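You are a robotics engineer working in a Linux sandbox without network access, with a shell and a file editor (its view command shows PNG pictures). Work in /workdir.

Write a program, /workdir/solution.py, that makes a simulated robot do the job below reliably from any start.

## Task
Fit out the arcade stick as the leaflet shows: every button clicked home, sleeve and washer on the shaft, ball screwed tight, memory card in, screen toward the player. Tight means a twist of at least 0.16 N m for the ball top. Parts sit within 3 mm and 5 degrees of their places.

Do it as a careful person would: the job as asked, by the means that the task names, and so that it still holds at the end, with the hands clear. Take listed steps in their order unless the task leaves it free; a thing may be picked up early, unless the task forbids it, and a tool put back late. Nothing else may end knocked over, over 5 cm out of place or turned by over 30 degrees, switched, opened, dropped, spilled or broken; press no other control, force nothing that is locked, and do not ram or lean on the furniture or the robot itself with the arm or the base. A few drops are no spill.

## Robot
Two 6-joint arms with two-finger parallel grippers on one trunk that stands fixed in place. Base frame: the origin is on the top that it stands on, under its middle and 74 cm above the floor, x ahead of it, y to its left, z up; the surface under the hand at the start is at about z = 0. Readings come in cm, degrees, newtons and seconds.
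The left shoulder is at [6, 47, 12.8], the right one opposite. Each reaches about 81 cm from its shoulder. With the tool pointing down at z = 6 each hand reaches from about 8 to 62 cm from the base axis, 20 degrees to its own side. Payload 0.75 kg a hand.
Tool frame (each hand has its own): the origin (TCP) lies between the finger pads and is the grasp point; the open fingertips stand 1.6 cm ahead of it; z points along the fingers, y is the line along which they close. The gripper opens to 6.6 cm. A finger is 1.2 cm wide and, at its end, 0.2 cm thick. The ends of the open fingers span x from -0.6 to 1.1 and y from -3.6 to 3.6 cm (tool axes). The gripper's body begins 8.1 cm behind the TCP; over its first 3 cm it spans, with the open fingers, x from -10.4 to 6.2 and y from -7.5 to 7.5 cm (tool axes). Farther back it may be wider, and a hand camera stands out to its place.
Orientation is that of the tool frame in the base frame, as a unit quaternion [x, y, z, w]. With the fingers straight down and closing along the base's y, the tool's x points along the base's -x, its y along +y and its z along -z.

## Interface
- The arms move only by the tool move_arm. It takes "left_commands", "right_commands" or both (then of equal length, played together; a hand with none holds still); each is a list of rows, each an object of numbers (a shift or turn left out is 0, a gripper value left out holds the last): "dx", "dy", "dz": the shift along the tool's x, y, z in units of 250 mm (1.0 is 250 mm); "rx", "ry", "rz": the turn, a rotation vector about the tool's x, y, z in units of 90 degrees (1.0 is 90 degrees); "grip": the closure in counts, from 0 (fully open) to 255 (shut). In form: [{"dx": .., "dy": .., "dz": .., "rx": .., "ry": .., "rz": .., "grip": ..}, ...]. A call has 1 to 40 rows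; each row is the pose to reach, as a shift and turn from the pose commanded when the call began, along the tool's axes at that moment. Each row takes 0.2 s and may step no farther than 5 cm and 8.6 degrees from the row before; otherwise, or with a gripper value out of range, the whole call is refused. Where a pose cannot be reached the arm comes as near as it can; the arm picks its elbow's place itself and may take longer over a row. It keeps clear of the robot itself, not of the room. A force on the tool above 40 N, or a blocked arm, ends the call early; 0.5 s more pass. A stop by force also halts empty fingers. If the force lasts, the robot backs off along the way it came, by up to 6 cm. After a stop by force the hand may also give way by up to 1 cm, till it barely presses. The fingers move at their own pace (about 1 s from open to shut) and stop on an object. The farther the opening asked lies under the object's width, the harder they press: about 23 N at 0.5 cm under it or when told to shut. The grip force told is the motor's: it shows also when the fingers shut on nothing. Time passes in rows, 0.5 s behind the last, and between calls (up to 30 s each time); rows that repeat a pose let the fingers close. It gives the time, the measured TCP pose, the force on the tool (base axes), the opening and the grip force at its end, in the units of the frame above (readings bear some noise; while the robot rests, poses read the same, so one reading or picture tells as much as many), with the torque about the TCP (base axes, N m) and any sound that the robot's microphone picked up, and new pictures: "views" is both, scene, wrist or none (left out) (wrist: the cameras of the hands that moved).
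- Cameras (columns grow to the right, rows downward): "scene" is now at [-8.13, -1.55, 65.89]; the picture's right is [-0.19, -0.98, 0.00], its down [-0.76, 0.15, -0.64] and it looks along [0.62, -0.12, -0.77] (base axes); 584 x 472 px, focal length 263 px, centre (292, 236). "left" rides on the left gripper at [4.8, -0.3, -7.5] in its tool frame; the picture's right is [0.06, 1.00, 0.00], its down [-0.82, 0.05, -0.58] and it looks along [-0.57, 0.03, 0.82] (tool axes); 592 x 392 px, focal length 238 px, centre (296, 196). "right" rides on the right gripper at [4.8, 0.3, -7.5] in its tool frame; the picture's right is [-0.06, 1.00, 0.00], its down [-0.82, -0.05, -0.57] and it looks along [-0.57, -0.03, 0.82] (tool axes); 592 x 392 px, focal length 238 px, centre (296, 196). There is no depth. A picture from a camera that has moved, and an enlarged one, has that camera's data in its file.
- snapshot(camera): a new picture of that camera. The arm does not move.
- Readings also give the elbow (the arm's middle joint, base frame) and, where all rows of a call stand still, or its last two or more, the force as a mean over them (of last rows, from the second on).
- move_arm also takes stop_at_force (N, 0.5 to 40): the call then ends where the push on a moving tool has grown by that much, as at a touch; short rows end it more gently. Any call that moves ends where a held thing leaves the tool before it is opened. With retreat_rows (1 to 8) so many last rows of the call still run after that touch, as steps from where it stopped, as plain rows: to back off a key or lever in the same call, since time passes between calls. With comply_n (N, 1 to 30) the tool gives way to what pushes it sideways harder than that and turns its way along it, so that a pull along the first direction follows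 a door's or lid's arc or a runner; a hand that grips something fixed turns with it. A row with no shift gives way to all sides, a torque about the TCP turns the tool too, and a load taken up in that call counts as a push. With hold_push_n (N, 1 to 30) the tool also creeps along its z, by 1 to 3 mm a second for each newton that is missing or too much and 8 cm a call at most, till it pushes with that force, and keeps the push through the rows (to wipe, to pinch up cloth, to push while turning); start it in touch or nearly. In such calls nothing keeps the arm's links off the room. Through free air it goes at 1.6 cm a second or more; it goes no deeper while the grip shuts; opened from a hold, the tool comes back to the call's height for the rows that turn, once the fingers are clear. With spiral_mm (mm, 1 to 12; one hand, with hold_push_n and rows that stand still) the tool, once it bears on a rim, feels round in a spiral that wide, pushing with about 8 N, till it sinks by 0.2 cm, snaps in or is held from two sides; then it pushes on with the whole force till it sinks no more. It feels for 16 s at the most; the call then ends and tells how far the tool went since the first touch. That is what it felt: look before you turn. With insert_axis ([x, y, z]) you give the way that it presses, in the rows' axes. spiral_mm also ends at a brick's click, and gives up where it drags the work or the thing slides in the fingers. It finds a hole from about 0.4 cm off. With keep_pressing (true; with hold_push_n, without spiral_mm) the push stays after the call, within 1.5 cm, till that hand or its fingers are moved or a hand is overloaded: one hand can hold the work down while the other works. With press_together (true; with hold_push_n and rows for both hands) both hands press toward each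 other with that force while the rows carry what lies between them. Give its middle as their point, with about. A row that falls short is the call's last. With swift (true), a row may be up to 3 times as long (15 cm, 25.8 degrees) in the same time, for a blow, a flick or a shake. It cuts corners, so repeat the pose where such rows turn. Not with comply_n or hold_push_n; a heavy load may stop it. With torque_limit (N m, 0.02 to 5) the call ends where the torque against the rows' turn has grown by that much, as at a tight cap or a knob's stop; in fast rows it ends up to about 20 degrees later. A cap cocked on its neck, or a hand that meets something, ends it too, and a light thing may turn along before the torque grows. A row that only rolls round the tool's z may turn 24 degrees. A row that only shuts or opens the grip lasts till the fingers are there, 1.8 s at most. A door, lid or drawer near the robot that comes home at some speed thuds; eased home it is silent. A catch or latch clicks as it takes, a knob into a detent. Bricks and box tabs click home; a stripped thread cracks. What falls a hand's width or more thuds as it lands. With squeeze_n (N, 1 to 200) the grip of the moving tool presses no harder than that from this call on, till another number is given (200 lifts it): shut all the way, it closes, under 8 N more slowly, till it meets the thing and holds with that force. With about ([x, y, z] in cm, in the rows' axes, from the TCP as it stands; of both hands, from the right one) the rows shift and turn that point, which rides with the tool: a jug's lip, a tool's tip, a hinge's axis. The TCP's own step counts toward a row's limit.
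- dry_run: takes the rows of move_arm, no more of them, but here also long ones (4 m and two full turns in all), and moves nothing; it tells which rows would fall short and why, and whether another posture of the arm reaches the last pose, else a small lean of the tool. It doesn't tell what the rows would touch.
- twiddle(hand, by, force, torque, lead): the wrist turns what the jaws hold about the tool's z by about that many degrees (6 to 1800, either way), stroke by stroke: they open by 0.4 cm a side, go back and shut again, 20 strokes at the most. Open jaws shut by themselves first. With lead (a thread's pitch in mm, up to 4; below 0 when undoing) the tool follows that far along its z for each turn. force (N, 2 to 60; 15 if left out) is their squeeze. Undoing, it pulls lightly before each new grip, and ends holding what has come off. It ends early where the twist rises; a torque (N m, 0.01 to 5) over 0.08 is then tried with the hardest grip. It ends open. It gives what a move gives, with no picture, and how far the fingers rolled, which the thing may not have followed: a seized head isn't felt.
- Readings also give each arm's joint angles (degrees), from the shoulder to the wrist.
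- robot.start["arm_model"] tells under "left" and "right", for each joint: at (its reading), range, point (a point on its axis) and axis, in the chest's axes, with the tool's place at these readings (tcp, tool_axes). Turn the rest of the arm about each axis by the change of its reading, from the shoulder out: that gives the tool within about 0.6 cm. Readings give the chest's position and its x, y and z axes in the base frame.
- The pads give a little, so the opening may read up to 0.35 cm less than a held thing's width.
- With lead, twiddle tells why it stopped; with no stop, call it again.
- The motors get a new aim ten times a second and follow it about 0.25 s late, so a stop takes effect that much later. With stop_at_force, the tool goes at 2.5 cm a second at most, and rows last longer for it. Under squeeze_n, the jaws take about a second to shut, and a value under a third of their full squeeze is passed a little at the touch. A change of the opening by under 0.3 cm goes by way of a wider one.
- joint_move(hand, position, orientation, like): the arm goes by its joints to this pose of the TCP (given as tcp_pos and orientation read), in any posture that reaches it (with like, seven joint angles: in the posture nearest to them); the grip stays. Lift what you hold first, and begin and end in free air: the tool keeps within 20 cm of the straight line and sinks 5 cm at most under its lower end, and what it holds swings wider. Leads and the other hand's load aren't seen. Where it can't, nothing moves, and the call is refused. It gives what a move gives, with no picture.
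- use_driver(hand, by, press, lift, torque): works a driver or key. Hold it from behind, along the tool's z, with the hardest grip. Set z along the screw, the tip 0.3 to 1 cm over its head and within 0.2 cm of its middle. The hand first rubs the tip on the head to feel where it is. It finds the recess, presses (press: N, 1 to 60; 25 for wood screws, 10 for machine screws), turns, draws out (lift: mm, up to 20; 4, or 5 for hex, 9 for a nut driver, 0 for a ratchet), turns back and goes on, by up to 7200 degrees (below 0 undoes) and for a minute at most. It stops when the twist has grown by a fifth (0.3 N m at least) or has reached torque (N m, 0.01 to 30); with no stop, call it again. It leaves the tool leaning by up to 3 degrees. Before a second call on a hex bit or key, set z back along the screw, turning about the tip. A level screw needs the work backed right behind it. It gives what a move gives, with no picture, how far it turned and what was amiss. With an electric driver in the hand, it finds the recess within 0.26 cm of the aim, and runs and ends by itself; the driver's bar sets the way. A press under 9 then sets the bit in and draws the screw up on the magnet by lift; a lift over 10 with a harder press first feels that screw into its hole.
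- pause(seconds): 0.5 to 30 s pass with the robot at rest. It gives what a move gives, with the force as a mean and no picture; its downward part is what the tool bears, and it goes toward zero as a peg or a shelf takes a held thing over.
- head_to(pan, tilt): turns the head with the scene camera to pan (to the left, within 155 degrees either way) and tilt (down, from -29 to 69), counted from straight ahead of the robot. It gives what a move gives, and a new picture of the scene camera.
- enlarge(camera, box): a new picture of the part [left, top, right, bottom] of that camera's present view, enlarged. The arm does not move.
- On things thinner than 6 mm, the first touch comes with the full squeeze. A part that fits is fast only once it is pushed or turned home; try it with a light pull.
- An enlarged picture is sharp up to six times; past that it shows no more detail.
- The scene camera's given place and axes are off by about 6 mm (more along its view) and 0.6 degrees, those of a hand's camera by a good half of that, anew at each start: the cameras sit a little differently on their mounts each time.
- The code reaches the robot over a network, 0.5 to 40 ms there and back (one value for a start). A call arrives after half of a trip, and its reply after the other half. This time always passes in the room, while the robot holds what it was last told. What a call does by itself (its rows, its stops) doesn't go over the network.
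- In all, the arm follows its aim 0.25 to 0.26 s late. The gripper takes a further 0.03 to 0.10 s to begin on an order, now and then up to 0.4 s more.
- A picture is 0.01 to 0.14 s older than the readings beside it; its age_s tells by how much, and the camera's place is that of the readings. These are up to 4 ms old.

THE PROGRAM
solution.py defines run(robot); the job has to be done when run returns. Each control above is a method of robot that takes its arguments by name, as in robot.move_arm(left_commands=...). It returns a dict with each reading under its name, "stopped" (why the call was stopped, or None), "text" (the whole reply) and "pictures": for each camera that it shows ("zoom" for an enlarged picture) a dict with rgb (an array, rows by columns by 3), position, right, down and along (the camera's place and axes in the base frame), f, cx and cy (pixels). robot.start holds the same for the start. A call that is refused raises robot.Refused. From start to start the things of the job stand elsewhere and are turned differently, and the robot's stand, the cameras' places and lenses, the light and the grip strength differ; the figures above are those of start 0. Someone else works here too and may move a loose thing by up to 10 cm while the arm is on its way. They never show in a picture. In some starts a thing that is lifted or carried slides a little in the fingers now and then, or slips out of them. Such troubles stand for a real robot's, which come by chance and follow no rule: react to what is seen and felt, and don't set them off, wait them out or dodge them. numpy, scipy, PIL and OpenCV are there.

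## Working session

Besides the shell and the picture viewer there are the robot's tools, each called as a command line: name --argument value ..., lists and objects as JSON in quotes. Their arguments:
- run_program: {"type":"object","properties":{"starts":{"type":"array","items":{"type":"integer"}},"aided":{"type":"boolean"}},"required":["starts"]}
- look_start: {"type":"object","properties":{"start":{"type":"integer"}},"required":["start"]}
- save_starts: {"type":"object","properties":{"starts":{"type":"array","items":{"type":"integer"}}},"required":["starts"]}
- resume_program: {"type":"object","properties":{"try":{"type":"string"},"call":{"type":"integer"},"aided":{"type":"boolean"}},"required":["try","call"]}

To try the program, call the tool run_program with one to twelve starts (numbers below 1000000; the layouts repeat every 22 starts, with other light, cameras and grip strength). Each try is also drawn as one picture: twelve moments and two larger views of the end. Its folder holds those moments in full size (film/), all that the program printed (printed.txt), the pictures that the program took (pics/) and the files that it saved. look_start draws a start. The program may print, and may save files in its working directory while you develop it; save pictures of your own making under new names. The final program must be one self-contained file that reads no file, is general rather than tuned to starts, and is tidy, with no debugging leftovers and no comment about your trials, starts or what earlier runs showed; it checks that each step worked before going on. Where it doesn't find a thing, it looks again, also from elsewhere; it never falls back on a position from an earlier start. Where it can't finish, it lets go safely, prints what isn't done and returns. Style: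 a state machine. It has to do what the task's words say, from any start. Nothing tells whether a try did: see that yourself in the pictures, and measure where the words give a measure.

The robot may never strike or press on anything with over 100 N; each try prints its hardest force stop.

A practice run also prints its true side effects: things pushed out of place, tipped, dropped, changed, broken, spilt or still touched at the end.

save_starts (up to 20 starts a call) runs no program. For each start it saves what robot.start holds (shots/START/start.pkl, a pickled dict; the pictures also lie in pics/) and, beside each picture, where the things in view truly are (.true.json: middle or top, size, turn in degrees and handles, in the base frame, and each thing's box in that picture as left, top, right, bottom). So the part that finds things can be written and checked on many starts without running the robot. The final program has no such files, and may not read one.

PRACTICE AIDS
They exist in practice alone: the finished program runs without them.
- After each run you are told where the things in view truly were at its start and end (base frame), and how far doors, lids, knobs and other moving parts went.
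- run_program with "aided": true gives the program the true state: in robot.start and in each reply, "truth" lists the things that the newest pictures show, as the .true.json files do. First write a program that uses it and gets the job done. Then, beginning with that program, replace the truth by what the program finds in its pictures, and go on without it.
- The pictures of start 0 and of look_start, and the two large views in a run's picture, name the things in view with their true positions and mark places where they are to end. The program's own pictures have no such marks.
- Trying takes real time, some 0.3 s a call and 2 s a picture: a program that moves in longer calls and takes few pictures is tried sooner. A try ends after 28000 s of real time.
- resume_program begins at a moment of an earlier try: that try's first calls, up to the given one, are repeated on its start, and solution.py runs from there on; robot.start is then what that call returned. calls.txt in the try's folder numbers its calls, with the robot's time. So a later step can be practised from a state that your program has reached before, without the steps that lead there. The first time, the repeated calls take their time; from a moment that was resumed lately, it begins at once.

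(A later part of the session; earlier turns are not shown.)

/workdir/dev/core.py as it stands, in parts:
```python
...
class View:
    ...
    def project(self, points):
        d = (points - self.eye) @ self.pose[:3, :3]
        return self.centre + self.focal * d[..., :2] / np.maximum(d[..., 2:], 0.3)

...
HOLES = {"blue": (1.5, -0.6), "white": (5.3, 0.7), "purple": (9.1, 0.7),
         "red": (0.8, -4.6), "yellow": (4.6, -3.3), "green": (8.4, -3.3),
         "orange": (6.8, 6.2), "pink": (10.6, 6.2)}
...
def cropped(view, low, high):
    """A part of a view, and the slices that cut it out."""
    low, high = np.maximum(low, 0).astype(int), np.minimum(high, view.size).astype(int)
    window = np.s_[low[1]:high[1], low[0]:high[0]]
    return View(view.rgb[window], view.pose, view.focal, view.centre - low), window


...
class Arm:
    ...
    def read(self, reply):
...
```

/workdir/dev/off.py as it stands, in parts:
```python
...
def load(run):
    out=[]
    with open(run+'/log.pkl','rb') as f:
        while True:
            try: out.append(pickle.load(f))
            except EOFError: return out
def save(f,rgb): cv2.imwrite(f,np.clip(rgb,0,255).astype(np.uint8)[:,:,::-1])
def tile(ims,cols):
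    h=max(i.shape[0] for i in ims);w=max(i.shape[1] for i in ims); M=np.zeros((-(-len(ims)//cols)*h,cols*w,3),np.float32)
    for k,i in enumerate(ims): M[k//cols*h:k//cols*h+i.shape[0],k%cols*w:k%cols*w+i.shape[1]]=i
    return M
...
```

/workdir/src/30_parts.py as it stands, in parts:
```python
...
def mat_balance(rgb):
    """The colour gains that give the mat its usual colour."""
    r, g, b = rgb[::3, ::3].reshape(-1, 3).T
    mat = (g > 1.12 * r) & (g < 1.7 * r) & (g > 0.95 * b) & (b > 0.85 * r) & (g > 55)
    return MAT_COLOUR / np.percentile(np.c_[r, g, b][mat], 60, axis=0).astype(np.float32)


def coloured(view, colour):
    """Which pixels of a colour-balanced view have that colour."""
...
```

```bash
cd /workdir && cat src/30_parts.py
```

```text
# ---------------------------------------------------------------- the parts
# A part's frame lies in the middle of its foot, with z up when it is fitted.


def lathe(*profile):
    return np.vstack([ring(radius, z) for radius, z in profile])


def block(half_x, half_y, low, high):
    return np.array(list(itertools.product((-half_x, half_x), (-half_y, half_y), (low, high))), float)


@dataclass(frozen=True, eq=False)
class Part:
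    name: str
    kind: str
    colour: str
    pieces: tuple  # corners of convex pieces
    rests: tuple  # the poses in which it can lie on a level surface, the upright one first
    seat: tuple  # where its foot belongs, in the case's frame

    @property
    def corners(self):
        return np.vstack(self.pieces)

    @property
    def height(self):
        return self.corners[:, 2].max()

    @property
    def radius(self):
        return self.corners[:, 0].max()

    def middle(self, pose):
        return apply(pose, [0, 0, BALL_MIDDLE if self.kind == "ball" else self.height / 2])


def make_part(name, kind, colour, pieces, rests, seat=()):
    lying = [shift(z=-apply(rest, np.vstack(pieces))[:, 2].min()) @ rest for rest in rests]
    return Part(name, kind, colour, tuple(pieces), (np.eye(4), *lying), seat)


def make_button(colour):
    r = 1.35 if colour in SMALL else 1.65
    pieces = [lathe((r - 0.4, 0), (r - 0.18, 0.25), (r - 0.18, BUTTON_DEPTH)),
              lathe((r, BUTTON_DEPTH), (r, 2.5), (r - 0.1, 2.6)),
              lathe((r - 0.45, 2.6), (r - 0.45, 2.9), (r - 0.55, 3.0))]
    return make_part(f"{colour} button", "button", colour, pieces, [turn("y", 85), turn("y", 180)],
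                     (*HOLES[colour], -BUTTON_DEPTH))


BUTTON_DEPTH = 2.3
BALL_RADIUS, BALL_MIDDLE = 1.75, 1.55
BUTTONS = [make_button(colour) for colour in ("purple", "white", "blue", "green", "yellow", "red", "pink", "orange")]
CARD = make_part("memory card", "card", "white", [block(2.35, 0.8, 0, 6.6)], [turn("x", 90), turn("y", 90)],
                 (*SLOT, -3.6))
SLEEVE = make_part("sleeve", "sleeve", "black", [lathe((0.7, 0), (0.7, 2.6))], [turn("y", 90)], (*SHAFT, 0))
WASHER = make_part("washer", "washer", "red", [lathe((1.9, 0), (1.9, 0.2))], [], (*SHAFT, 0))
BALL = make_part("ball top", "ball", "red",
                 [lathe(*[(BALL_RADIUS * np.sin(a), BALL_MIDDLE + BALL_RADIUS * np.cos(a))
                          for a in np.linspace(0, np.arccos(-BALL_MIDDLE / BALL_RADIUS), 22)])], [], (*SHAFT, 2.7))
STEPS = [*BUTTONS, CARD, SLEEVE, WASHER, BALL]
HOLDER = make_part("peg holder", "holder", "dark", [block(2.6, 8.2, 0, 0.8)], [])
PEG_SHOULDER = 1.8
LEAFLET_CORNERS = np.array([[0, -21, 0], [0, 21, 0], [13.5, 21, 26.5], [13.5, -21, 26.5]])
CASE_CORNERS = block(*PANEL_HALF, -PANEL_HEIGHT, 0)

# ---------------------------------------------------------------- seeing the parts

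MAT_COLOUR = np.array([95, 126, 112], np.float32)
HUES = {"red": (2, 10, 0.55), "orange": (23, 10, 0.55), "yellow": (48, 14, 0.5), "green": (130, 13, 0.42),
        "blue": (220, 20, 0.45), "purple": (270, 22, 0.33), "pink": (338, 14, 0.2),
        "mat": (155, 25, 0.15), "screen": (88, 20, 0.24)}


def mat_balance(rgb):
    """The colour gains that give the mat its usual colour."""
    r, g, b = rgb[::3, ::3].reshape(-1, 3).T
    mat = (g > 1.12 * r) & (g < 1.7 * r) & (g > 0.95 * b) & (b > 0.85 * r) & (g > 55)
    return MAT_COLOUR / np.percentile(np.c_[r, g, b][mat], 60, axis=0).astype(np.float32)


def coloured(view, colour):
    """Which pixels of a colour-balanced view have that colour."""
    hue, saturation, value = cv2.split(cv2.cvtColor(cv2.GaussianBlur(view.rgb, (0, 0), 0.9), cv2.COLOR_RGB2HSV))
    if colour == "black":
        return value < 52
    if colour == "dark":
        return (value < 85) & (saturation < 0.16)
    if colour == "white":
        warm = (hue < 122) | (hue > 330)
        return (value > 60) & (saturation < np.where(warm, 0.2, np.where(value > 170, 0.1, 0.03)))
    middle, width, least = HUES[colour]
    return (np.abs((hue - middle + 180) % 360 - 180) < width) & (saturation > least) & (value > 30)


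def silhouette(view, pieces, grow=0):
    """Which pixels these convex pieces cover."""
    mask = np.zeros(view.rgb.shape[:2], np.uint8)
    for piece in pieces:
        depth = view.depth(piece)
        front, back = piece[depth > 1], piece[depth <= 1]
        if len(front) and len(back):
            share = (depth[depth > 1, None] - 1) / (depth[depth > 1, None] - depth[depth <= 1])
            front = np.vstack([front, *(front[:, None] + share[..., None] * (back - front[:, None]))])
        if len(front):
            hull = cv2.convexHull(view.project(front).astype(np.float32))
            cv2.fillConvexPoly(mask, np.round(hull * 4).astype(np.int32), 1, shift=2)
    return cv2.dilate(mask, np.ones((2 * grow + 1,) * 2)) > 0


def pieces_at(part, pose):
    return [apply(pose, piece) for piece in part.pieces]


def outline(view, part, pose):
    """Points on the part that lie on its outline in the picture, and the outward normals there."""
    pieces = pieces_at(part, pose)
    hulls = [piece[cv2.convexHull(view.project(piece).astype(np.float32), returnPoints=False)[:, 0]] for piece in pieces]
    flats = [view.project(hull) for hull in hulls]
    sides = [np.roll(flat, -1, 0) - flat for flat in flats]
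    outward = [unit(side[:, ::-1] * [1, -1]) for side in sides]
    points, normals = [], []
    for k, hull in enumerate(hulls):
        way = np.r_[0, np.cumsum(norm(sides[k], axis=1))]
        at = np.interp((np.arange(64) + 0.5) * way[-1] / 64, way, np.arange(len(way)))
        i = np.minimum(at.astype(int), len(hull) - 1)
        on = hull[i] + (at - i)[:, None] * (np.roll(hull, -1, 0) - hull)[i]
        free = np.ones(len(on), bool)
        for other in set(range(len(hulls))) - {k}:
            free &= ((view.project(on)[:, None] - flats[other]) * outward[other]).sum(2).max(1) > 0
        points.append(on[free])
        normals.append(outward[k][i][free])
    return np.vstack(points), np.vstack(normals)


def match_outline(view, belief, pixels, normals, reach):
    """Looks across an outline for where the part's colour ends: where that was found, and the places."""
    ticks = np.arange(-reach - 3, reach + 3.1, 0.5)
    profile = sample(belief, pixels[:, None] + normals[:, None] * ticks[:, None])
    mean = cv2.blur(profile, (5, 1))
    drop = mean[:, 2:-10] - mean[:, 10:-2]
    best = (drop + 0.1 * (profile[:, 5:-7] - profile[:, 7:-5]) - 0.2 * np.abs(ticks[6:-6]) / reach).argmax(1)
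    found = (drop[np.arange(len(best)), best] > 0.7) & view.shows(pixels, 3)
    edge = pixels + normals * ticks[best + 6, None]
    colours = sample(view.rgb, edge[:, None] + normals[:, None] * np.linspace(-2.5, 2.5, 11)[:, None])
    change = colours[:, 0] - colours[:, -1]
    share = ((colours - colours[:, -1:]) * change[:, None]).sum(2) / ((change ** 2).sum(1)[:, None] + 1)
    edge += normals * np.clip(5.5 * (share.clip(0, 1).mean(1) - 0.5), -1.5, 1.5)[:, None]
    return found, edge


def fit_outline(view, belief, part, pose, spread, reaches):
    """Moves a pose, within a spread of shifts and turns, onto the outline; also gives the share that fits."""
    start, pivot, x = pose, part.middle(pose), np.zeros(6)

    def motion(y):
        return shift(*y[:3]) @ spin(y[3:], pivot)

    for reach in reaches:
        points, normals = outline(view, part, pose)
        found, targets = match_outline(view, belief, view.project(points), normals, reach)
        if found.sum() < 8:
            return pose, 0.0
        points = apply(inv(motion(x)), points[found])

        def residuals(y):
            return ((view.project(apply(motion(y), points)) - targets[found]) * normals[found]).sum(1)

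        x = robust_fit(residuals, spread, reach / 3, x, 2)
        pose = motion(x) @ start
    return pose, float((1 / (1 + (residuals(x) / 0.7) ** 2)).sum() / len(found))


def overlap(view, belief, part, pose):
    """How well the part's silhouette covers the pixels of its colour and no others (0 to 1)."""
    cover = silhouette(view, pieces_at(part, pose))
    if part is WASHER:
        cover &= ~silhouette(view, [apply(pose, ring(0.75, 0.2))])
    hit, hidden = (cover & (belief == 1)).sum(), (cover & (belief == 0.5)).sum()
    return hit / ((belief == 1).sum() + (cover & (belief == 0)).sum() + 0.15 * hidden + 1)


def cropped(view, low, high):
    """A part of a view, and the slices that cut it out."""
    low, high = np.maximum(low, 0).astype(int), np.minimum(high, view.size).astype(int)
    window = np.s_[low[1]:high[1], low[0]:high[0]]
    return View(view.rgb[window], view.pose, view.focal, view.centre - low), window


def blobs(view, mask, hidden):
    """Each patch of a mask as a small view with its belief: 1 in it, 0 outside, a half where hidden."""
    _, labels, stats, _ = cv2.connectedComponentsWithStats(mask.astype(np.uint8))
    for label, (x, y, width, height, area) in enumerate(stats):
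        if label and area > 40:
            pad = 12 + max(width, height) // 2
            small, window = cropped(view, [x - pad, y - pad], [x + width + pad, y + height + pad])
            yield small, np.where(labels[window] == label, 1, 0.5 * hidden[window]).astype(np.float32)


@dataclass
class Sighting:
    score: float
    part: Part
    pose: np.ndarray


def explain(view, belief, part, floor, leeway):
    """The pose, lying on a level at that height, in which the part best explains a patch."""
    centroid = np.argwhere(belief == 1).mean(0)[::-1]
    area, guesses = (belief == 1).sum(), []
    for rest in part.rests:
        middle = part.middle(rest)
        spot = view.at_height(centroid, floor + middle[2])
        span = 180 if part.kind in ("card", "holder") else 1 if abs(rest[2, 2]) > 0.9 else 360
        poses = [shift(*spot) @ turn("z", yaw) @ shift(*-middle) @ rest for yaw in range(0, span, 15)]
        if not 0.15 < area / (silhouette(view, pieces_at(part, poses[0])).sum() + 1) < 3:
            continue
        poses.sort(key=lambda pose: -overlap(view, belief, part, pose))
        guesses += [(pose, 0.0 if rest is part.rests[0] else 0.04) for pose in poses[:5 if part is CARD else 3]]
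    best, wide = Sighting(0.0, part, None), max(4, 0.25 * area ** 0.5)
    for guess, doubt in guesses:
        pose, share = fit_outline(view, belief, part, guess, [2, 2, leeway, 0.1, 0.1, 30], (wide, wide / 2, 3, 2))
        score = overlap(view, belief, part, pose) + 0.5 * share - doubt - 0.01 * ((pose[2, 3] - guess[2, 3]) / leeway) ** 2
        if score > best.score:
            best = Sighting(score, part, pose)
    return best


def find_leaflet(view):
    """The pose of the leaflet's lower edge, from where white paper borders on the mat."""
    paper = cv2.GaussianBlur(coloured(view, "white").astype(np.float32) - coloured(view, "mat"), (0, 0), 1.2)
    a, b, c, d = LEAFLET_CORNERS
    edge = np.vstack([np.linspace(a, b, 30), np.linspace(a, d, 40)[1:10], np.linspace(b, c, 40)[1:10]])
    inward = 0.5 * np.repeat([unit(d - a), [0, 1, 0], [0, -1, 0]], [30, 9, 9], 0)
    spots = np.array(list(itertools.product(np.arange(38, 66, 0.4), np.arange(-34, 12, 0.8), [0])))
    guesses = []
    for yaw in range(-20, 21, 2):
        inner, outer = (spots[:, None] + apply(turn("z", yaw), edge + s * inward) for s in (1, -1))
        score = (sample(paper, view.project(inner)) - sample(paper, view.project(outer))).mean(1)
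        guesses.append((score.max(), shift(*spots[score.argmax()]) @ turn("z", yaw)))
    return max(guesses, key=lambda guess: guess[0])[1]


def inside(pose, half, point):
    return bool(np.all(np.abs(apply(inv(pose), point)[:2]) < half))


class Bench:
    """What is known of where things are."""

    def __init__(self):
        self.case = self.leaflet = self.holder = None
        self.loose = {}
        self.fitted = []

    def seat(self, part):
        return self.case @ shift(*part.seat)

    def floors(self, part, point):
        """The heights of what a part may lie on at that point."""
        if inside(self.case, PANEL_HALF, point):
            return [PANEL_HEIGHT]
        if part is not HOLDER and self.holder is not None and inside(self.holder, HOLDER.corners.max(0)[:2], point):
            return [HOLDER.height] + [PEG_SHOULDER] * (part is WASHER)
        behind = apply(inv(self.leaflet), point)
        on_bench = -12 < point[0] < 70 and -59 < point[1] < (24.5 if point[0] > 18 else 36)
        return [0.0] if on_bench and (behind[0] < 0 or abs(behind[1]) > 21) else []

    def masks(self, view, colour, screened):
        """Which pixels may belong to a loose part of that colour, and of which it cannot be told."""
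        grow = int(0.25 * view.focal / norm(view.eye - self.case[:3, 3])) + 1
        case = silhouette(view, [apply(self.case, CASE_CORNERS)], grow)
        others = np.any([coloured(view, hue) for hue in HOLES if hue != colour], 0)
        mask = coloured(view, colour)
        alike = silhouette(view, [piece for part in self.fitted if part.colour == colour
                                  for piece in pieces_at(part, self.seat(part))[part.kind == "button":]], grow) | screened
        if colour in ("white", "black", "dark"):
            alike |= silhouette(view, [apply(self.leaflet, LEAFLET_CORNERS)], 2 * grow)
            panel = silhouette(view, [apply(self.case, block(*PANEL_HALF - 0.4, 0, 0))])
            holes = [ring(1.6, 0) + [*centre, 0] for centre in HOLES.values()] + [block(2.5, 0.9, 0, 0) + [*SLOT, 0]]
            alike |= case & ~panel | silhouette(view, [apply(self.case, hole) for hole in holes], grow)
        if colour == "white":
            screens = cv2.morphologyEx(coloured(view, "screen").astype(np.uint8), cv2.MORPH_OPEN, np.ones((3, 3)))
            mask |= (cv2.dilate(screens, np.ones((4 * grow + 1,) * 2)) > 0) & ~coloured(view, "mat") & ~others
        if colour == "black" and self.holder is not None:
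            alike |= silhouette(view, [apply(self.holder, HOLDER.corners)], grow)
        mask = cv2.morphologyEx((mask & ~alike).astype(np.uint8), cv2.MORPH_OPEN, np.ones((grow | 1,) * 2)) > 0
        return mask, alike | case | (cv2.dilate(others.astype(np.uint8), np.ones((5, 5))) > 0)

    def recognise(self, view, parts, leeway, screened=False, near=None):
        """The poses of those of these parts that a colour-balanced view shows (within 12 cm of a point)."""
        sightings = []
        for colour in {part.colour for part in parts}:
            for number, (small, belief) in enumerate(blobs(view, *self.masks(view, colour, screened))):
                centroid = np.argwhere(belief == 1).mean(0)[::-1]
                for part, floor in itertools.product(parts, (0.0, HOLDER.height, PEG_SHOULDER, PANEL_HEIGHT)):
                    spot = small.at_height(centroid, floor + part.height / 2)
                    if part.colour == colour and floor in self.floors(part, spot) and (near is None or norm(spot - near) < 12):
                        sightings.append((explain(small, belief, part, floor, leeway), (colour, number)))
        found, taken = {}, set()
        for sighting, patch in sorted(sightings, key=lambda entry: -entry[0].score):
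            if sighting.score > 0.8 and sighting.part not in found and patch not in taken:
                found[sighting.part] = sighting
                taken.add(patch)
        self.sightings = sightings
        return found
```

```bash
cd /workdir && cat src/40_arm.py dev/head.py dev/t1.py dev/off.py dev/chk_survey.py
```

```text
# ---------------------------------------------------------------- the arms

UPPER_ARM = np.array([5.955, 0.0, 30.0])
FOREARM = 30.0
HAND_LENGTH = 19.97
TIP = 1.6
FULL_OPENING = 6.6
JOINT_RANGE = np.array([[-170, -95, 8, -165, 12, -165], [170, 65, 170, 165, 119, 165]])


def finger_edges(opening):
    """Points on the fingers' outlines as the hand camera sees them, with their directions (tool frame)."""
    points, tangents = [], []
    for s in (-1, 1):
        y = opening / 2 - 0.015
        for a, b, count in (((-0.42, y, 1.61), (-1.15, y + 0.206, -0.39), 30),
                            ((0.6, y, TIP), (-0.42, y, 1.61), 14),
                            ((1.0, y + 1.04, -0.4), (0.6, y + 0.135, TIP), 30)):
            a, b = np.array(a) * [1, s, 1], np.array(b) * [1, s, 1]
            points.append(a + np.linspace(0.1, 0.9, count)[:, None] * (b - a))
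            tangents.append(np.tile(s * (b - a), (count, 1)))
    return np.vstack(points), np.vstack(tangents)


def mount_from_fingers(view):
    """Where the camera sits on the tool, from a view (in the tool frame) of the open fingers."""
    light = np.log(cv2.GaussianBlur(view.rgb[..., 1], (0, 0), 0.7) + 80)
    points, tangents = finger_edges(FULL_OPENING)
    offset = np.zeros(3)
    for reach in (24, 16, 8, 4, 3, 3):
        pixels, normals = across(view, points - offset, tangents)
        ticks = np.arange(-reach, reach + 0.1, 0.25)
        profile = sample(light, pixels[:, None] + normals[:, None] * ticks[:, None])
        dark = profile[:, :-8] < profile.min(1, keepdims=True) + 0.3
        rise = (profile[:, 8:] - profile[:, :-8]) * dark
        targets, found = pixels + normals * ticks[rise.argmax(1) + 4, None], rise.max(1) > 0.1
        offset = robust_fit(lambda x: ((view.project(points - x) - targets) * normals).sum(1)[found],
                            [1.0] * 3, reach / 6, offset)
    return shift(*offset) @ view.pose


class Blocked(Exception):
    """A move was cut short or cannot be made."""


class Arm:
    """One arm, steered in true poses: it allows for its joints' offsets, sag and friction."""

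    def __init__(self, robot, side):
        self.robot, self.side = robot, side
        start = robot.start
        self.shoulder = np.add(start["chest position"], start["arm_model"][side]["point"][1])
        self.offsets = np.zeros(6)
        self.calibrated = False
        self.case = None
        self.balance = None
        self.sounds = []
        self.read(start)
        self.given_mount = inv(self.reading) @ View.of(start["pictures"][side]).pose
        self.mount = self.given_mount
        self.command = None

    def forward(self, q):
        return (shift(*self.shoulder) @ turn("z", q[0]) @ turn("y", q[1]) @ shift(*UPPER_ARM)
                @ turn("y", q[2] - 90) @ shift(FOREARM) @ turn("x", q[3]) @ turn("y", q[4])
                @ turn("x", q[5]) @ shift(HAND_LENGTH) @ turn("y", 90))

    def to_wrist(self, pose):
        return pose[:3, 3] - HAND_LENGTH * pose[:3, 2] - self.shoulder

    def joints(self, pose):
        """The joint angles, elbow up, that bring the tool to a pose or stretch toward it."""
        w = self.to_wrist(pose)
        out, span, upper = norm(w[:2]), norm(w), norm(UPPER_ARM)
        rise = np.arctan2(w[2], out) + np.arccos(min(1, (upper ** 2 + span ** 2 - FOREARM ** 2) / (2 * upper * span)))
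        shoulder = heading(UPPER_ARM[::2]) - np.degrees(rise)
        pitch = heading([out - upper * np.cos(rise), upper * np.sin(rise) - w[2]])
        m = turn("y", -pitch) @ turn("z", -heading(w)) @ pose @ turn("y", -90)
        return np.array([heading(w), shoulder, pitch + 90 - shoulder, heading([-m[2, 0], m[1, 0]]),
                         heading([m[0, 0], norm(m[1:3, 0])]), heading([m[0, 2], m[0, 1]])])

    def reaches(self, pose, stretch=58.0):
        if norm(self.to_wrist(pose)) > stretch:
            return False
        q = self.joints(pose)
        return bool(np.all((q > JOINT_RANGE[0]) & (q < JOINT_RANGE[1])))

    def bearing(self, point):
        return heading(point[:2] - self.shoulder[:2])

    def read(self, reply):
        self.reply = reply
        self.reading = shift(*reply[f"{self.side}_tcp_pos"])
        self.reading[:3, :3] = Rotation.from_quat(reply[f"{self.side}_orientation"]).as_matrix()
        self.q = self.joints(self.reading)
        self.opening = reply[f"{self.side}_grip_width"]
        self.force = np.array(reply[f"{self.side}_force"])
        self.sounds += [line for line in reply["text"].lower().splitlines() if "sound" in line or "heard" in line]

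    @property
    def pose(self):
        return self.forward(self.q + self.offsets)

    def view_of(self, picture):
        view = View.of(picture)
        view.pose = self.forward(self.joints(view.pose @ inv(self.given_mount)) + self.offsets) @ self.mount
        return view

    def look(self):
        return self.view_of(self.robot.snapshot(camera=self.side)["pictures"][self.side])

    def jump(self, q):
        """Goes to joint angles by the robot's own planner, after which the command is known exactly."""
        pose = self.forward(q)
        self.read(self.robot.joint_move(hand=self.side, position=pose[:3, 3].tolist(),
                                        orientation=Rotation.from_matrix(pose[:3, :3]).as_quat().tolist()))
        self.command = q.copy()

    def play(self, commands, opening=None, **options):
        """Sends joint commands as rows, with more rows between those that lie far apart."""
        poses, last = [self.forward(self.command)], self.command
        for q in commands:
            step = inv(poses[-1]) @ self.forward(q)
            count = int(max(norm(step[:3, 3]) / 4.6, norm(rotvec_of(step)) / 8.0)) + 1
            poses += [self.forward(between) for between in np.linspace(last, q, count + 1)[1:]]
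            last = q
        for first in range(0, len(poses) - 1, 40):
            steps = [inv(poses[first]) @ pose for pose in poses[first + 1:first + 41]]
            self.send(steps, opening, **options)
            if self.reply["stopped"] or "out of reach" in self.reply["text"]:
                self.command = None
                raise Blocked(self.reply["stopped"] or "out of reach")
        self.command = last.copy()

    def send(self, steps, opening=None, **options):
        rows = [dict(zip(("dx", "dy", "dz", "rx", "ry", "rz"), np.r_[step[:3, 3] / 25, rotvec_of(step) / 90].tolist()))
                for step in steps]
        if opening is not None:
            rows[0]["grip"] = float(255 * (1 - np.clip(opening / FULL_OPENING, 0, 1)))
        self.read(self.robot.move_arm(**{f"{self.side}_commands": rows}, **options))

    def lag(self, q, direction):
        """How far the joints trail their commands while they move in these directions (-1 to 1)."""
        load = norm(self.to_wrist(self.forward(q))[:2]) / 45
        rising = np.array([-0.2, -0.1, -0.2, -0.1, -0.2, -0.2])
        falling = np.array([0.2, 1.8 * load, 0.9, 0.1, 0.25, 0.2])
        return (rising + falling) / 2 + direction * (rising - falling) / 2

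    def follow(self, path, **options):
        """Moves through true joint angles, leading each joint by the lag that is expected of it."""
        commands, last, lag = [], self.q, self.q - self.command
        for q in np.array(path) - self.offsets:
            moving = np.clip(np.abs(q - last) / 0.15, 0, 1)
            lag = np.clip(lag, self.lag(q, 1.3), self.lag(q, -1.3))
            lag = lag + moving * (self.lag(q, np.sign(q - last)) - lag)
            commands.append(q - lag)
            last = q
        self.play(commands + commands[-1:], **options)

    def line(self, start, goal, pace):
        """Joint angles along a straight way of the tool, slowing down toward its end."""
        step = inv(start) @ goal
        rotvec = rotvec_of(step)
        count = int(1.5 * max(norm(step[:3, 3]) / pace, norm(rotvec) / 7)) + 1
        shares = np.sin(np.linspace(0, np.pi / 2, count + 1)[1:])
        return [self.joints(start @ shift(*(s * step[:3, 3])) @ spin(s * rotvec)) for s in shares]

    def glide(self, goal, pace=1.5, **options):
        self.follow(self.line(self.pose, goal, pace), **options)


import pickle, json, os, time
np.set_printoptions(suppress=True,linewidth=200,precision=2)
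class Log:
    def __init__(s, robot):
        s._r=robot; s.start=robot.start; s.Refused=robot.Refused; s.n=0
        s.f=open('log.pkl','wb'); s._put('start',{},robot.start)
        global LOG; LOG=s
    def _put(s,name,kw,r):
        d={k:v for k,v in r.items() if k!='pictures'}
        d['pictures']={c:{k:v for k,v in p.items() if k!='rgb'} for c,p in (r.get('pictures') or {}).items()}
        pickle.dump((s.n,name,kw,d),s.f); s.f.flush()
        os.makedirs('my',exist_ok=True)
        for c,p in (r.get('pictures') or {}).items():
            cv2.imwrite(f'my/{s.n:04d}_{c}.png',p['rgb'][:,:,::-1],[cv2.IMWRITE_PNG_COMPRESSION,1])
            json.dump({k:np.asarray(v).tolist() for k,v in p.items() if k!='rgb'},open(f'my/{s.n:04d}_{c}.json','w'))
    def __getattr__(s,name):
        def call(**kw):
            try:
                r=getattr(s._r,name)(**kw)
            except s.Refused as e:
                s.n+=1; s._put(name,kw,{'refused':str(e),'text':''}); raise
            s.n+=1; s._put(name,kw,r); return r
        return call
_nf=open('notes.txt','w')
def note(*a): print(LOG.n,*a,file=_nf,flush=True)
def run(robot):
    robot=Log(robot)
    L=Arm(robot,'left'); A=Arm(robot,'right')
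    L.jump(L.joints(pointing_down((30,44,26),0))); A.jump(A.joints(pointing_down((30,-47,26),0)))
    r=robot.head_to(pan=-20,tilt=58); v=View.of(r['pictures']['scene'])
    px=v.project(np.array([[x,y,0.] for x,y in ((0,24),(56,24),(60,-60),(14,-60),(-2,-38))])); lo,hi=px.min(0),px.max(0); note(lo,hi,v.focal)
    mid=(lo+hi)/2; tile=v.size*max((hi-lo)/v.size)/2
    for i in (0,1):
        for j in (0,1):
            a=mid+tile*[i-1,j-1]; robot.enlarge(camera='scene',box=[int(x) for x in np.r_[np.maximum(a-1,0),np.minimum(a+tile+2,v.size)]])
    t=[t for t in r['truth'] if 'case' in t['name']][0]; c=np.array(t['centre'])
    rng=np.random.default_rng(0)
    A.jump(A.joints(pointing_down((c[0],c[1],20),40))); A.look()
    for k in range(10):
        p=np.r_[c[:2]+[rng.uniform(-8,8),rng.uniform(-12,8)],20]; yaw=rng.uniform(0,80)
        A.glide(pointing_down(p,yaw),3); 
        if k<2: A.look()
        o=[(A.pose[:3,3]-p)]
        for z in (16,15,14):
            p[2]=z; g=pointing_down(p,yaw); A.glide(g); o.append(A.pose[:3,3]-p); lag=A.q-A.command
        note('E',*o,'lag',lag)
"""offline helpers"""
import sys, json, pickle, glob, os, time
sys.path.insert(0,'/workdir/dev')
from core import *
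import core
np.set_printoptions(suppress=True,precision=2,linewidth=220)
def pic(f):
    p=json.load(open(f[:-4]+'.json')); p['rgb']=cv2.imread(f)[:,:,::-1].copy(); return p
def load(run):
    out=[]
    with open(run+'/log.pkl','rb') as f:
        while True:
            try: out.append(pickle.load(f))
            except EOFError: return out
def save(f,rgb): cv2.imwrite(f,np.clip(rgb,0,255).astype(np.uint8)[:,:,::-1])
def tile(ims,cols):
    h=max(i.shape[0] for i in ims);w=max(i.shape[1] for i in ims); M=np.zeros((-(-len(ims)//cols)*h,cols*w,3),np.float32)
    for k,i in enumerate(ims): M[k//cols*h:k//cols*h+i.shape[0],k%cols*w:k%cols*w+i.shape[1]]=i
    return M
def truths(run):
    T={}
    for n,_,_,r in load(run):
        for t in r.get('truth',[]):
            k=t['name'].replace('large ','').replace('small ','').replace(' button','').replace('shaft ','').replace('dust ','').replace('memory card','card').replace(' top','').replace('arcade stick ','')
            if k=='leaflet' and abs(t['centre'][1])>35: continue
            T.setdefault(k,t)
    return T
from off import *
S=pickle.load(open('dev/surveys.pkl','rb')); ims=[]
key=lambda p:p.name.replace(' button','').replace('memory ','').replace(' top','')
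for s,(v,c,T) in S.items():
    t0=time.time(); w=View.of(pic(f'runs/007_start{s}/my/0003_scene.png')); g=mat_balance(v.rgb); v.rgb=v.rgb*g; w.rgb=w.rgb*g
    fix=spin(0.6*swing(c[:3,2],UP),v.eye); c=fix@c; d=unit(c[:3,3]-v.eye); fix2=shift(*(d*(PANEL_HEIGHT-c[2,3])/d[2])); c=fix2@c; v.pose=w.pose=fix2@fix@v.pose
    b=Bench(); b.case=levelled(c); b.leaflet=find_leaflet(w)
    h=b.recognise(v,[HOLDER],0.1); b.holder=h[HOLDER].pose if h else None
    F=b.recognise(v,STEPS,0.1); e0=c[:2,3]-T['case']['centre'][:2]
    print(s,f'{time.time()-t0:.1f}s case',e0,'leaf',b.leaflet[:2,3]-T['leaflet']['centre'][:2],round(heading(b.leaflet[:,0])-90-T['leaflet']['yaw']),'holder',h and (round(h[HOLDER].score,2),b.holder[:2,3]-T['washer']['centre'][:2]-e0))
    o=''
    for p in STEPS:
        if p not in F: o+=f' {key(p)}:MISSING'; continue
        f=F[p]; e=norm(p.middle(f.pose)[:2]-T[key(p)]['centre'][:2]-e0); patch=[k for x,k in b.sightings if x is f][0]
        riv=max([x.score for x,k in b.sightings if x is not f and (k==patch or x.part is p)]+[0])
        o+=f' {key(p)}:{f.score:.2f}'+(f'/{riv:.2f}' if riv>0.5 else '')+(f' ERR{e:.1f}' if e>0.35 else '')+(' TILT' if f.pose[2,2]<0.9 else '')+(f' yaw{(heading(f.pose[:,0])-T["card"]["yaw"]+90)%180-90:.0f}' if p is CARD else '')
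    print('  ',o)
    if s<2:
        im=w.rgb.copy(); cv2.polylines(im,[w.project(apply(b.leaflet,LEAFLET_CORNERS)).round().astype(np.int32)],True,(255,0,0)); ims.append(im[:260])
save('/tmp/m1.png',tile(ims,2))
```

```bash
cd /workdir && sed -i "s/'leaf',b.leaflet\[:2,3\]-T\['leaflet'\]\['centre'\]\[:2\],round(heading(b.leaflet\[:,0\])-90-T\['leaflet'\]\['yaw'\])/'leaf',b.leaflet[:2,3],'leaflet' in T and (b.leaflet[:2,3]-T['leaflet']['centre'][:2],round(heading(b.leaflet[:,0])-90-T['leaflet']['yaw']))/" dev/chk_survey.py && ./py dev/chk_survey.py
```

```text
0 7.3s case [0.41 0.47] leaf [ 54.8 -11.6] False holder (np.float64(1.27), array([ 0.17, -0.03]))
    purple:1.29 white:1.32/0.64 blue:1.39 green:1.39 yellow:1.40 red:0.98/0.97 pink:0.98 ERR0.4 orange:0.98 card:1.10/0.95 ERR0.4 yaw2 sleeve:1.31 washer:1.36/1.21 ball:1.07/1.03 ERR0.5
1 6.5s case [0.4  0.79] leaf [ 50.  -13.2] (array([-9.2,  0.8]), 0) holder (np.float64(1.22), array([-0.  ,  0.03]))
    purple:1.26 white:1.12/0.76 blue:1.39 green:1.41 ERR0.5 yellow:1.15 red:0.98/0.95 pink:0.96 ERR0.6 orange:0.98 ERR0.4 card:1.07/0.76 ERR0.4 yaw3 sleeve:1.12 washer:1.27/1.04 ball:0.93/1.04
2 5.2s case [-0.68 -0.31] leaf [ 52.8 -16.4] (array([-10. ,   0.3]), -2) holder (np.float64(1.23), array([0.33, 0.07]))
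    purple:1.31 white:1.34/0.54 blue:1.39 green:1.11 yellow:1.34 red:0.98/0.95 pink:0.98 orange:0.98 card:1.19/0.76 ERR0.5 yaw-5 sleeve:1.31/0.85 ERR0.4 washer:1.30/1.16 ball:1.01/0.99 ERR0.4
3 4.7s case [ 0.02 -0.3 ] leaf [ 48.  -11.6] (array([-9.5, -0.4]), -1) holder (np.float64(1.32), array([ 0.02, -0.02]))
    purple:1.32 white:1.33/0.53 ERR0.4 blue:1.40 green:1.38 yellow:1.37 red:0.98/0.97 ERR0.4 pink:0.99 ERR0.4 orange:0.96 card:1.19/0.66 yaw4 sleeve:1.25/0.65 washer:1.33/1.20 ball:1.05/0.97
4 5.4s case [-0.08 -0.35] leaf [ 55.2 -13.2] (array([-9.6, -0.3]), -1) holder (np.float64(1.24), array([ 0.23, -0.  ]))
    purple:1.16 white:1.30/0.85 blue:1.40 green:1.40 yellow:1.10 red:1.03/0.96 pink:0.98 orange:0.98 card:1.10/0.85 ERR0.5 yaw-1 sleeve:1.25 washer:1.28/1.01 ball:1.05/0.99 ERR0.5
5 4.4s case [0.09 0.36] leaf [ 48. -10.] (array([-9.4,  0.2]), -1) holder (np.float64(1.25), array([0.07, 0.02]))
    purple:1.22 white:1.32/0.63 blue:1.42 green:1.40 yellow:1.26 red:0.98/0.96 pink:0.92 ERR0.6 orange:0.98 card:1.10/0.70 yaw-5 sleeve:MISSING washer:1.27/1.07 ball:0.96/1.01
6 5.3s case [-0.55  0.54] leaf [ 52.4 -16.4] (array([-10. ,   0.2]), 0) holder (np.float64(0.85), array([-47.58, -16.95]))
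    purple:1.28 white:1.32/0.54 blue:1.42 green:1.34 yellow:1.28 red:0.98/0.96 pink:0.98 orange:0.98 card:1.06/0.69 yaw-6 sleeve:1.16/0.65 washer:0.99/0.97 ERR1.6 ball:1.05/0.97
7 5.7s case [0.02 0.1 ] leaf [ 49.2 -10. ] (array([-9.5,  1. ]), 0) holder (np.float64(1.32), array([0.11, 0.11]))
    purple:1.32 white:1.17/0.71 blue:1.35 green:1.39 yellow:1.28 red:0.98/0.97 pink:0.98 orange:0.98 card:1.15/0.90 yaw0 sleeve:1.30/0.67 washer:1.35/1.21 ball:1.06/1.04
8 4.2s case [ 0.11 -0.15] leaf [ 53.6 -15.6] (array([-9.2, -0.2]), 1) holder (np.float64(1.26), array([0.07, 0.02]))
    purple:1.28 white:1.35/0.71 ERR0.6 blue:1.41 green:1.31 yellow:1.11 ERR0.4 red:0.98/0.99 ERR0.6 pink:0.98 ERR0.5 orange:0.98 ERR0.5 card:1.20/1.00 yaw-3 sleeve:1.20 washer:1.25/0.97 ball:1.04/0.99 ERR0.5
9 4.4s case [ 0.05 -0.1 ] leaf [ 50.4 -16.4] (array([-9.4, -0.4]), 1) holder (np.float64(1.21), array([-0.04, -0.03]))
    purple:1.22 white:1.29/0.68 blue:1.38 green:1.39 yellow:1.25 red:0.96/0.97 pink:0.97 orange:0.98 ERR0.5 card:1.05/0.74 yaw3 sleeve:MISSING washer:1.32/1.09 ball:1.02/0.97
10 4.5s case [-0.41 -0.18] leaf [50.  -7.6] False holder (np.float64(1.25), array([0.43, 0.09]))
    purple:1.33 white:1.30/0.71 ERR0.5 blue:1.41 green:1.39 yellow:1.34 red:0.98/0.95 pink:0.98 orange:0.98 card:1.26/0.72 ERR0.7 yaw-0 sleeve:MISSING washer:1.30/1.18 ERR0.4 ball:1.04/1.02 ERR0.6
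```

```bash
cd /workdir && python3 - <<'E'
s=open('src/30_parts.py').read()
s=s.replace('''def silhouette(view, pieces, grow=0):''','''def grown(mask, margin):
    return cv2.dilate(mask.astype(np.uint8), np.ones((2 * margin + 1,) * 2)) > 0


def without_specks(mask, margin):
    return grown(~grown(~mask, margin), margin)


def silhouette(view, pieces, grow=0):''')
s=s.replace("    return cv2.dilate(mask, np.ones((2 * grow + 1,) * 2)) > 0","    return grown(mask, grow)")
s=s.replace("others = np.any([coloured(view, hue) for hue in HOLES if hue != colour], 0)","others = np.any([without_specks(coloured(view, hue), 2) for hue in HOLES if hue != colour], 0)")
s=s.replace('''            screens = cv2.morphologyEx(coloured(view, "screen").astype(np.uint8), cv2.MORPH_OPEN, np.ones((3, 3)))
            mask |= (cv2.dilate(screens, np.ones((4 * grow + 1,) * 2)) > 0) & ~coloured(view, "mat") & ~others
''','''            mask |= grown(without_specks(coloured(view, "screen"), 1), 2 * grow) & ~coloured(view, "mat") & ~others
''')
s=s.replace('''        mask = cv2.morphologyEx((mask & ~alike).astype(np.uint8), cv2.MORPH_OPEN, np.ones((grow | 1,) * 2)) > 0
        return mask, alike | case | (cv2.dilate(others.astype(np.uint8), np.ones((5, 5))) > 0)
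''','''        return without_specks(mask & ~alike, grow // 2), alike | case | grown(others, 2)
''')
open('src/30_parts.py','w').write(s)
E
./py dev/chk_survey.py | cut -c1-260 | grep -v leaf
cat > /tmp/a.py <<'E'
from off import *
S=pickle.load(open('dev/surveys.pkl','rb')); ims=[]
for s,k in ((5,'sleeve'),(6,'washer'),(9,'sleeve'),(10,'sleeve'),(9,'ball'),(1,'ball')):
    v,c,T=S[s]; p=v.project(np.array(T[k]['centre'])).astype(int); print(s,T[k]['centre'],p,v.size)
    im=(v.rgb*mat_balance(v.rgb))[max(0,p[1]-80):p[1]+80,max(0,p[0]-100):p[0]+100]; ims.append(cv2.resize(im,None,fx=1.6,fy=1.6))
save('/tmp/m1.png',tile(ims,3))
E
./py /tmp/a.py
```

```text
    purple:1.29 white:1.32/0.64 blue:1.39 green:1.39 yellow:1.40 red:1.32/1.06 pink:1.35 orange:1.33 card:1.10/0.95 ERR0.4 yaw2 sleeve:1.31 washer:1.36/1.21 ball:1.22/1.06 ERR0.4
    purple:1.26 white:1.12/0.76 blue:1.39 green:1.41 ERR0.5 yellow:1.37 red:1.30/1.10 pink:1.37 ERR0.5 orange:1.33 card:1.07/0.76 ERR0.4 yaw3 sleeve:1.12 washer:1.31/1.04 ball:1.14/1.10
    purple:1.31 white:1.34/0.54 blue:1.39 green:1.11 yellow:1.38 red:1.31/1.10 pink:1.36 orange:1.36 card:1.19/0.76 ERR0.5 yaw-5 sleeve:1.31/0.85 ERR0.4 washer:1.33/1.17 ball:1.12/1.10 ERR0.4
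    purple:1.32 white:1.33/0.53 ERR0.4 blue:1.40 green:1.38 yellow:1.40 red:1.33/1.06 pink:1.33 orange:1.33 card:1.19/0.66 yaw4 sleeve:1.25/0.65 washer:1.37/1.23 ball:1.04/1.06
    purple:1.16 white:1.30/0.85 blue:1.40 green:1.40 yellow:1.38 red:1.24/1.09 pink:1.39 orange:1.33 card:1.10/0.85 ERR0.5 yaw-1 sleeve:1.25 washer:1.32/1.01 ball:0.99/1.09 ERR0.4
    purple:1.22 white:1.32/0.63 blue:1.42 green:1.40 yellow:1.40 red:1.31/1.18 pink:1.21 orange:1.36 card:1.10/0.70 yaw-5 sleeve:MISSING washer:1.32/1.03 ball:0.96/1.18
    purple:1.28 white:1.32/0.54 blue:1.42 green:1.34 yellow:1.37 red:1.30/1.08 pink:1.36 orange:1.33 card:1.06/0.69 yaw-6 sleeve:1.16/0.65 washer:0.99/0.96 ERR1.6 ball:1.02/1.08
    purple:1.32 white:1.17/0.71 blue:1.35 green:1.39 yellow:1.41 red:1.32/1.10 pink:1.38 orange:1.37 card:1.15/0.90 yaw0 sleeve:1.30/0.67 washer:1.35/1.21 ball:1.20/1.10 ERR0.4
    purple:1.28 white:1.35/0.71 ERR0.6 blue:1.41 green:1.31 yellow:1.40 ERR0.4 red:1.30/1.07 ERR0.6 pink:1.37 ERR0.4 orange:1.35 ERR0.4 card:1.20/1.00 yaw-3 sleeve:1.20 washer:1.30/1.01 ball:1.15/1.07 ERR0.4
    purple:1.22 white:1.29/0.68 blue:1.38 green:1.39 yellow:1.36 red:1.22/1.16 pink:1.32 orange:1.34 ERR0.4 card:1.05/0.74 yaw3 sleeve:MISSING washer:1.36/1.07 ball:1.10/1.16
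    purple:1.33 white:1.30/0.71 ERR0.5 blue:1.41 green:1.39 yellow:1.40 red:1.32/1.09 pink:1.36 orange:1.37 card:1.26/0.72 ERR0.7 yaw-0 sleeve:MISSING washer:1.35/1.20 ERR0.4 ball:1.27/1.09 ERR0.4
5 [8.6, -18.0, 1.3] [684 559] [1155  933]
6 [39.8, 1.6, 1.9] [319 295] [1149  928]
9 [9.1, 7.5, 0.7] [334 677] [1151  929]
10 [46.5, 3.3, 1.3] [287 247] [1153  931]
9 [25.3, 0.1, 1.7] [380 435] [1151  929]
1 [42.8, 0.7, 1.6] [328 270] [1160  936]
```

View /tmp/m1.png

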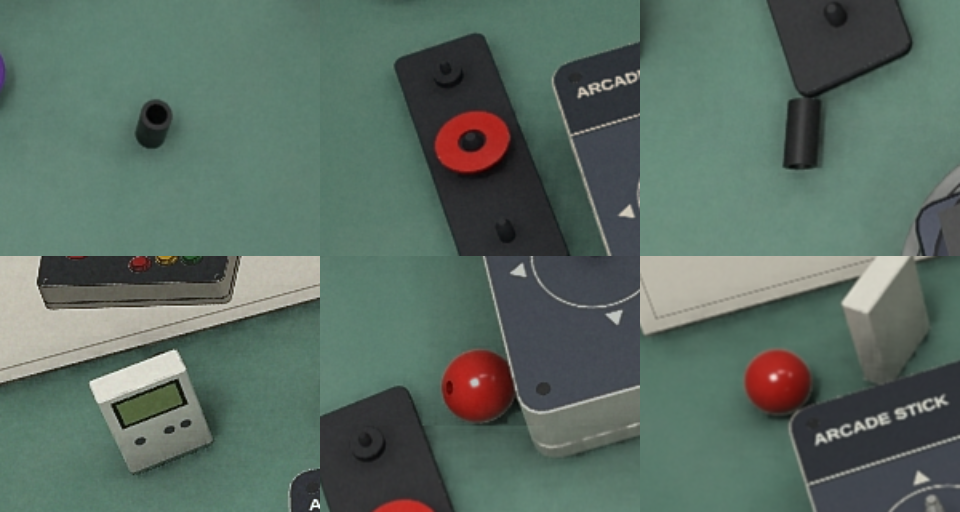

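```bash
cd /workdir && rm /tmp/m1.png; cat > /tmp/a.py <<'E'
from off import *
S=pickle.load(open('dev/surveys.pkl','rb')); ims=[]
for s,k in ((5,'sleeve'),(6,'washer'),(9,'sleeve'),(5,'ball')):
    v,c,T=S[s]; v.rgb=v.rgb*mat_balance(v.rgb); p=v.project(np.array(T[k]['centre'])).astype(int)
    w,_=cropped(v,p-[60,50],p+[60,50])
    m=np.stack([coloured(w,'black' if k!='ball' else 'red'),coloured(w,'dark'),coloured(w,'mat')],-1)*255.
    ims+= [cv2.resize(x,None,fx=2,fy=2,interpolation=0) for x in (w.rgb*1.5,m)]
    hsv=cv2.cvtColor(cv2.GaussianBlur(w.rgb,(0,0),0.9),cv2.COLOR_RGB2HSV); print(s,hsv[50 if k!='washer' else 85,44:80:3].T)
save('/tmp/m1.png',tile(ims,4))
E
./py /tmp/a.py
```

```text
5 [[155.44 153.8  155.5  151.78 160.85 159.88 151.3  153.5  153.54 154.53 154.61 154.34]
 [  0.22   0.24   0.21   0.08   0.06   0.05   0.13   0.23   0.25   0.25   0.24   0.23]
 [ 90.55  42.63  35.12  37.93  50.23  51.7   48.09  69.31  91.52  99.65 112.51 119.73]]
6 [[244.58 233.96 234.44 230.08 245.84 249.67 231.7  249.64 255.32 221.89 222.79 232.81]
 [  0.03   0.05   0.05   0.06   0.05   0.06   0.06   0.07   0.04   0.05   0.04   0.04]
 [ 39.6   36.34  36.15  36.59  37.75  37.97  39.74  41.73  41.28  41.7   42.64  42.82]]
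9 [[153.21 153.62 152.89 156.69 145.49 141.09 172.    94.   166.65 143.64 150.14 153.82]
 [  0.23   0.23   0.2    0.09   0.04   0.01   0.01   0.01   0.07   0.16   0.2    0.21]
 [123.57 117.32  97.71  36.2   46.31  66.44  58.02  39.62  30.17  35.16  68.42 104.69]]
5 [[  2.77   3.02   2.78   2.29   2.57   2.58   2.74   2.54   3.12   3.02   3.91   5.73]
 [  0.82   0.73   0.37   0.44   0.78   0.85   0.86   0.86   0.87   0.86   0.83   0.72]
 [187.88 190.86 239.02 224.28 185.61 180.32 174.58 168.88 159.28 147.87 131.26  99.49]]
```

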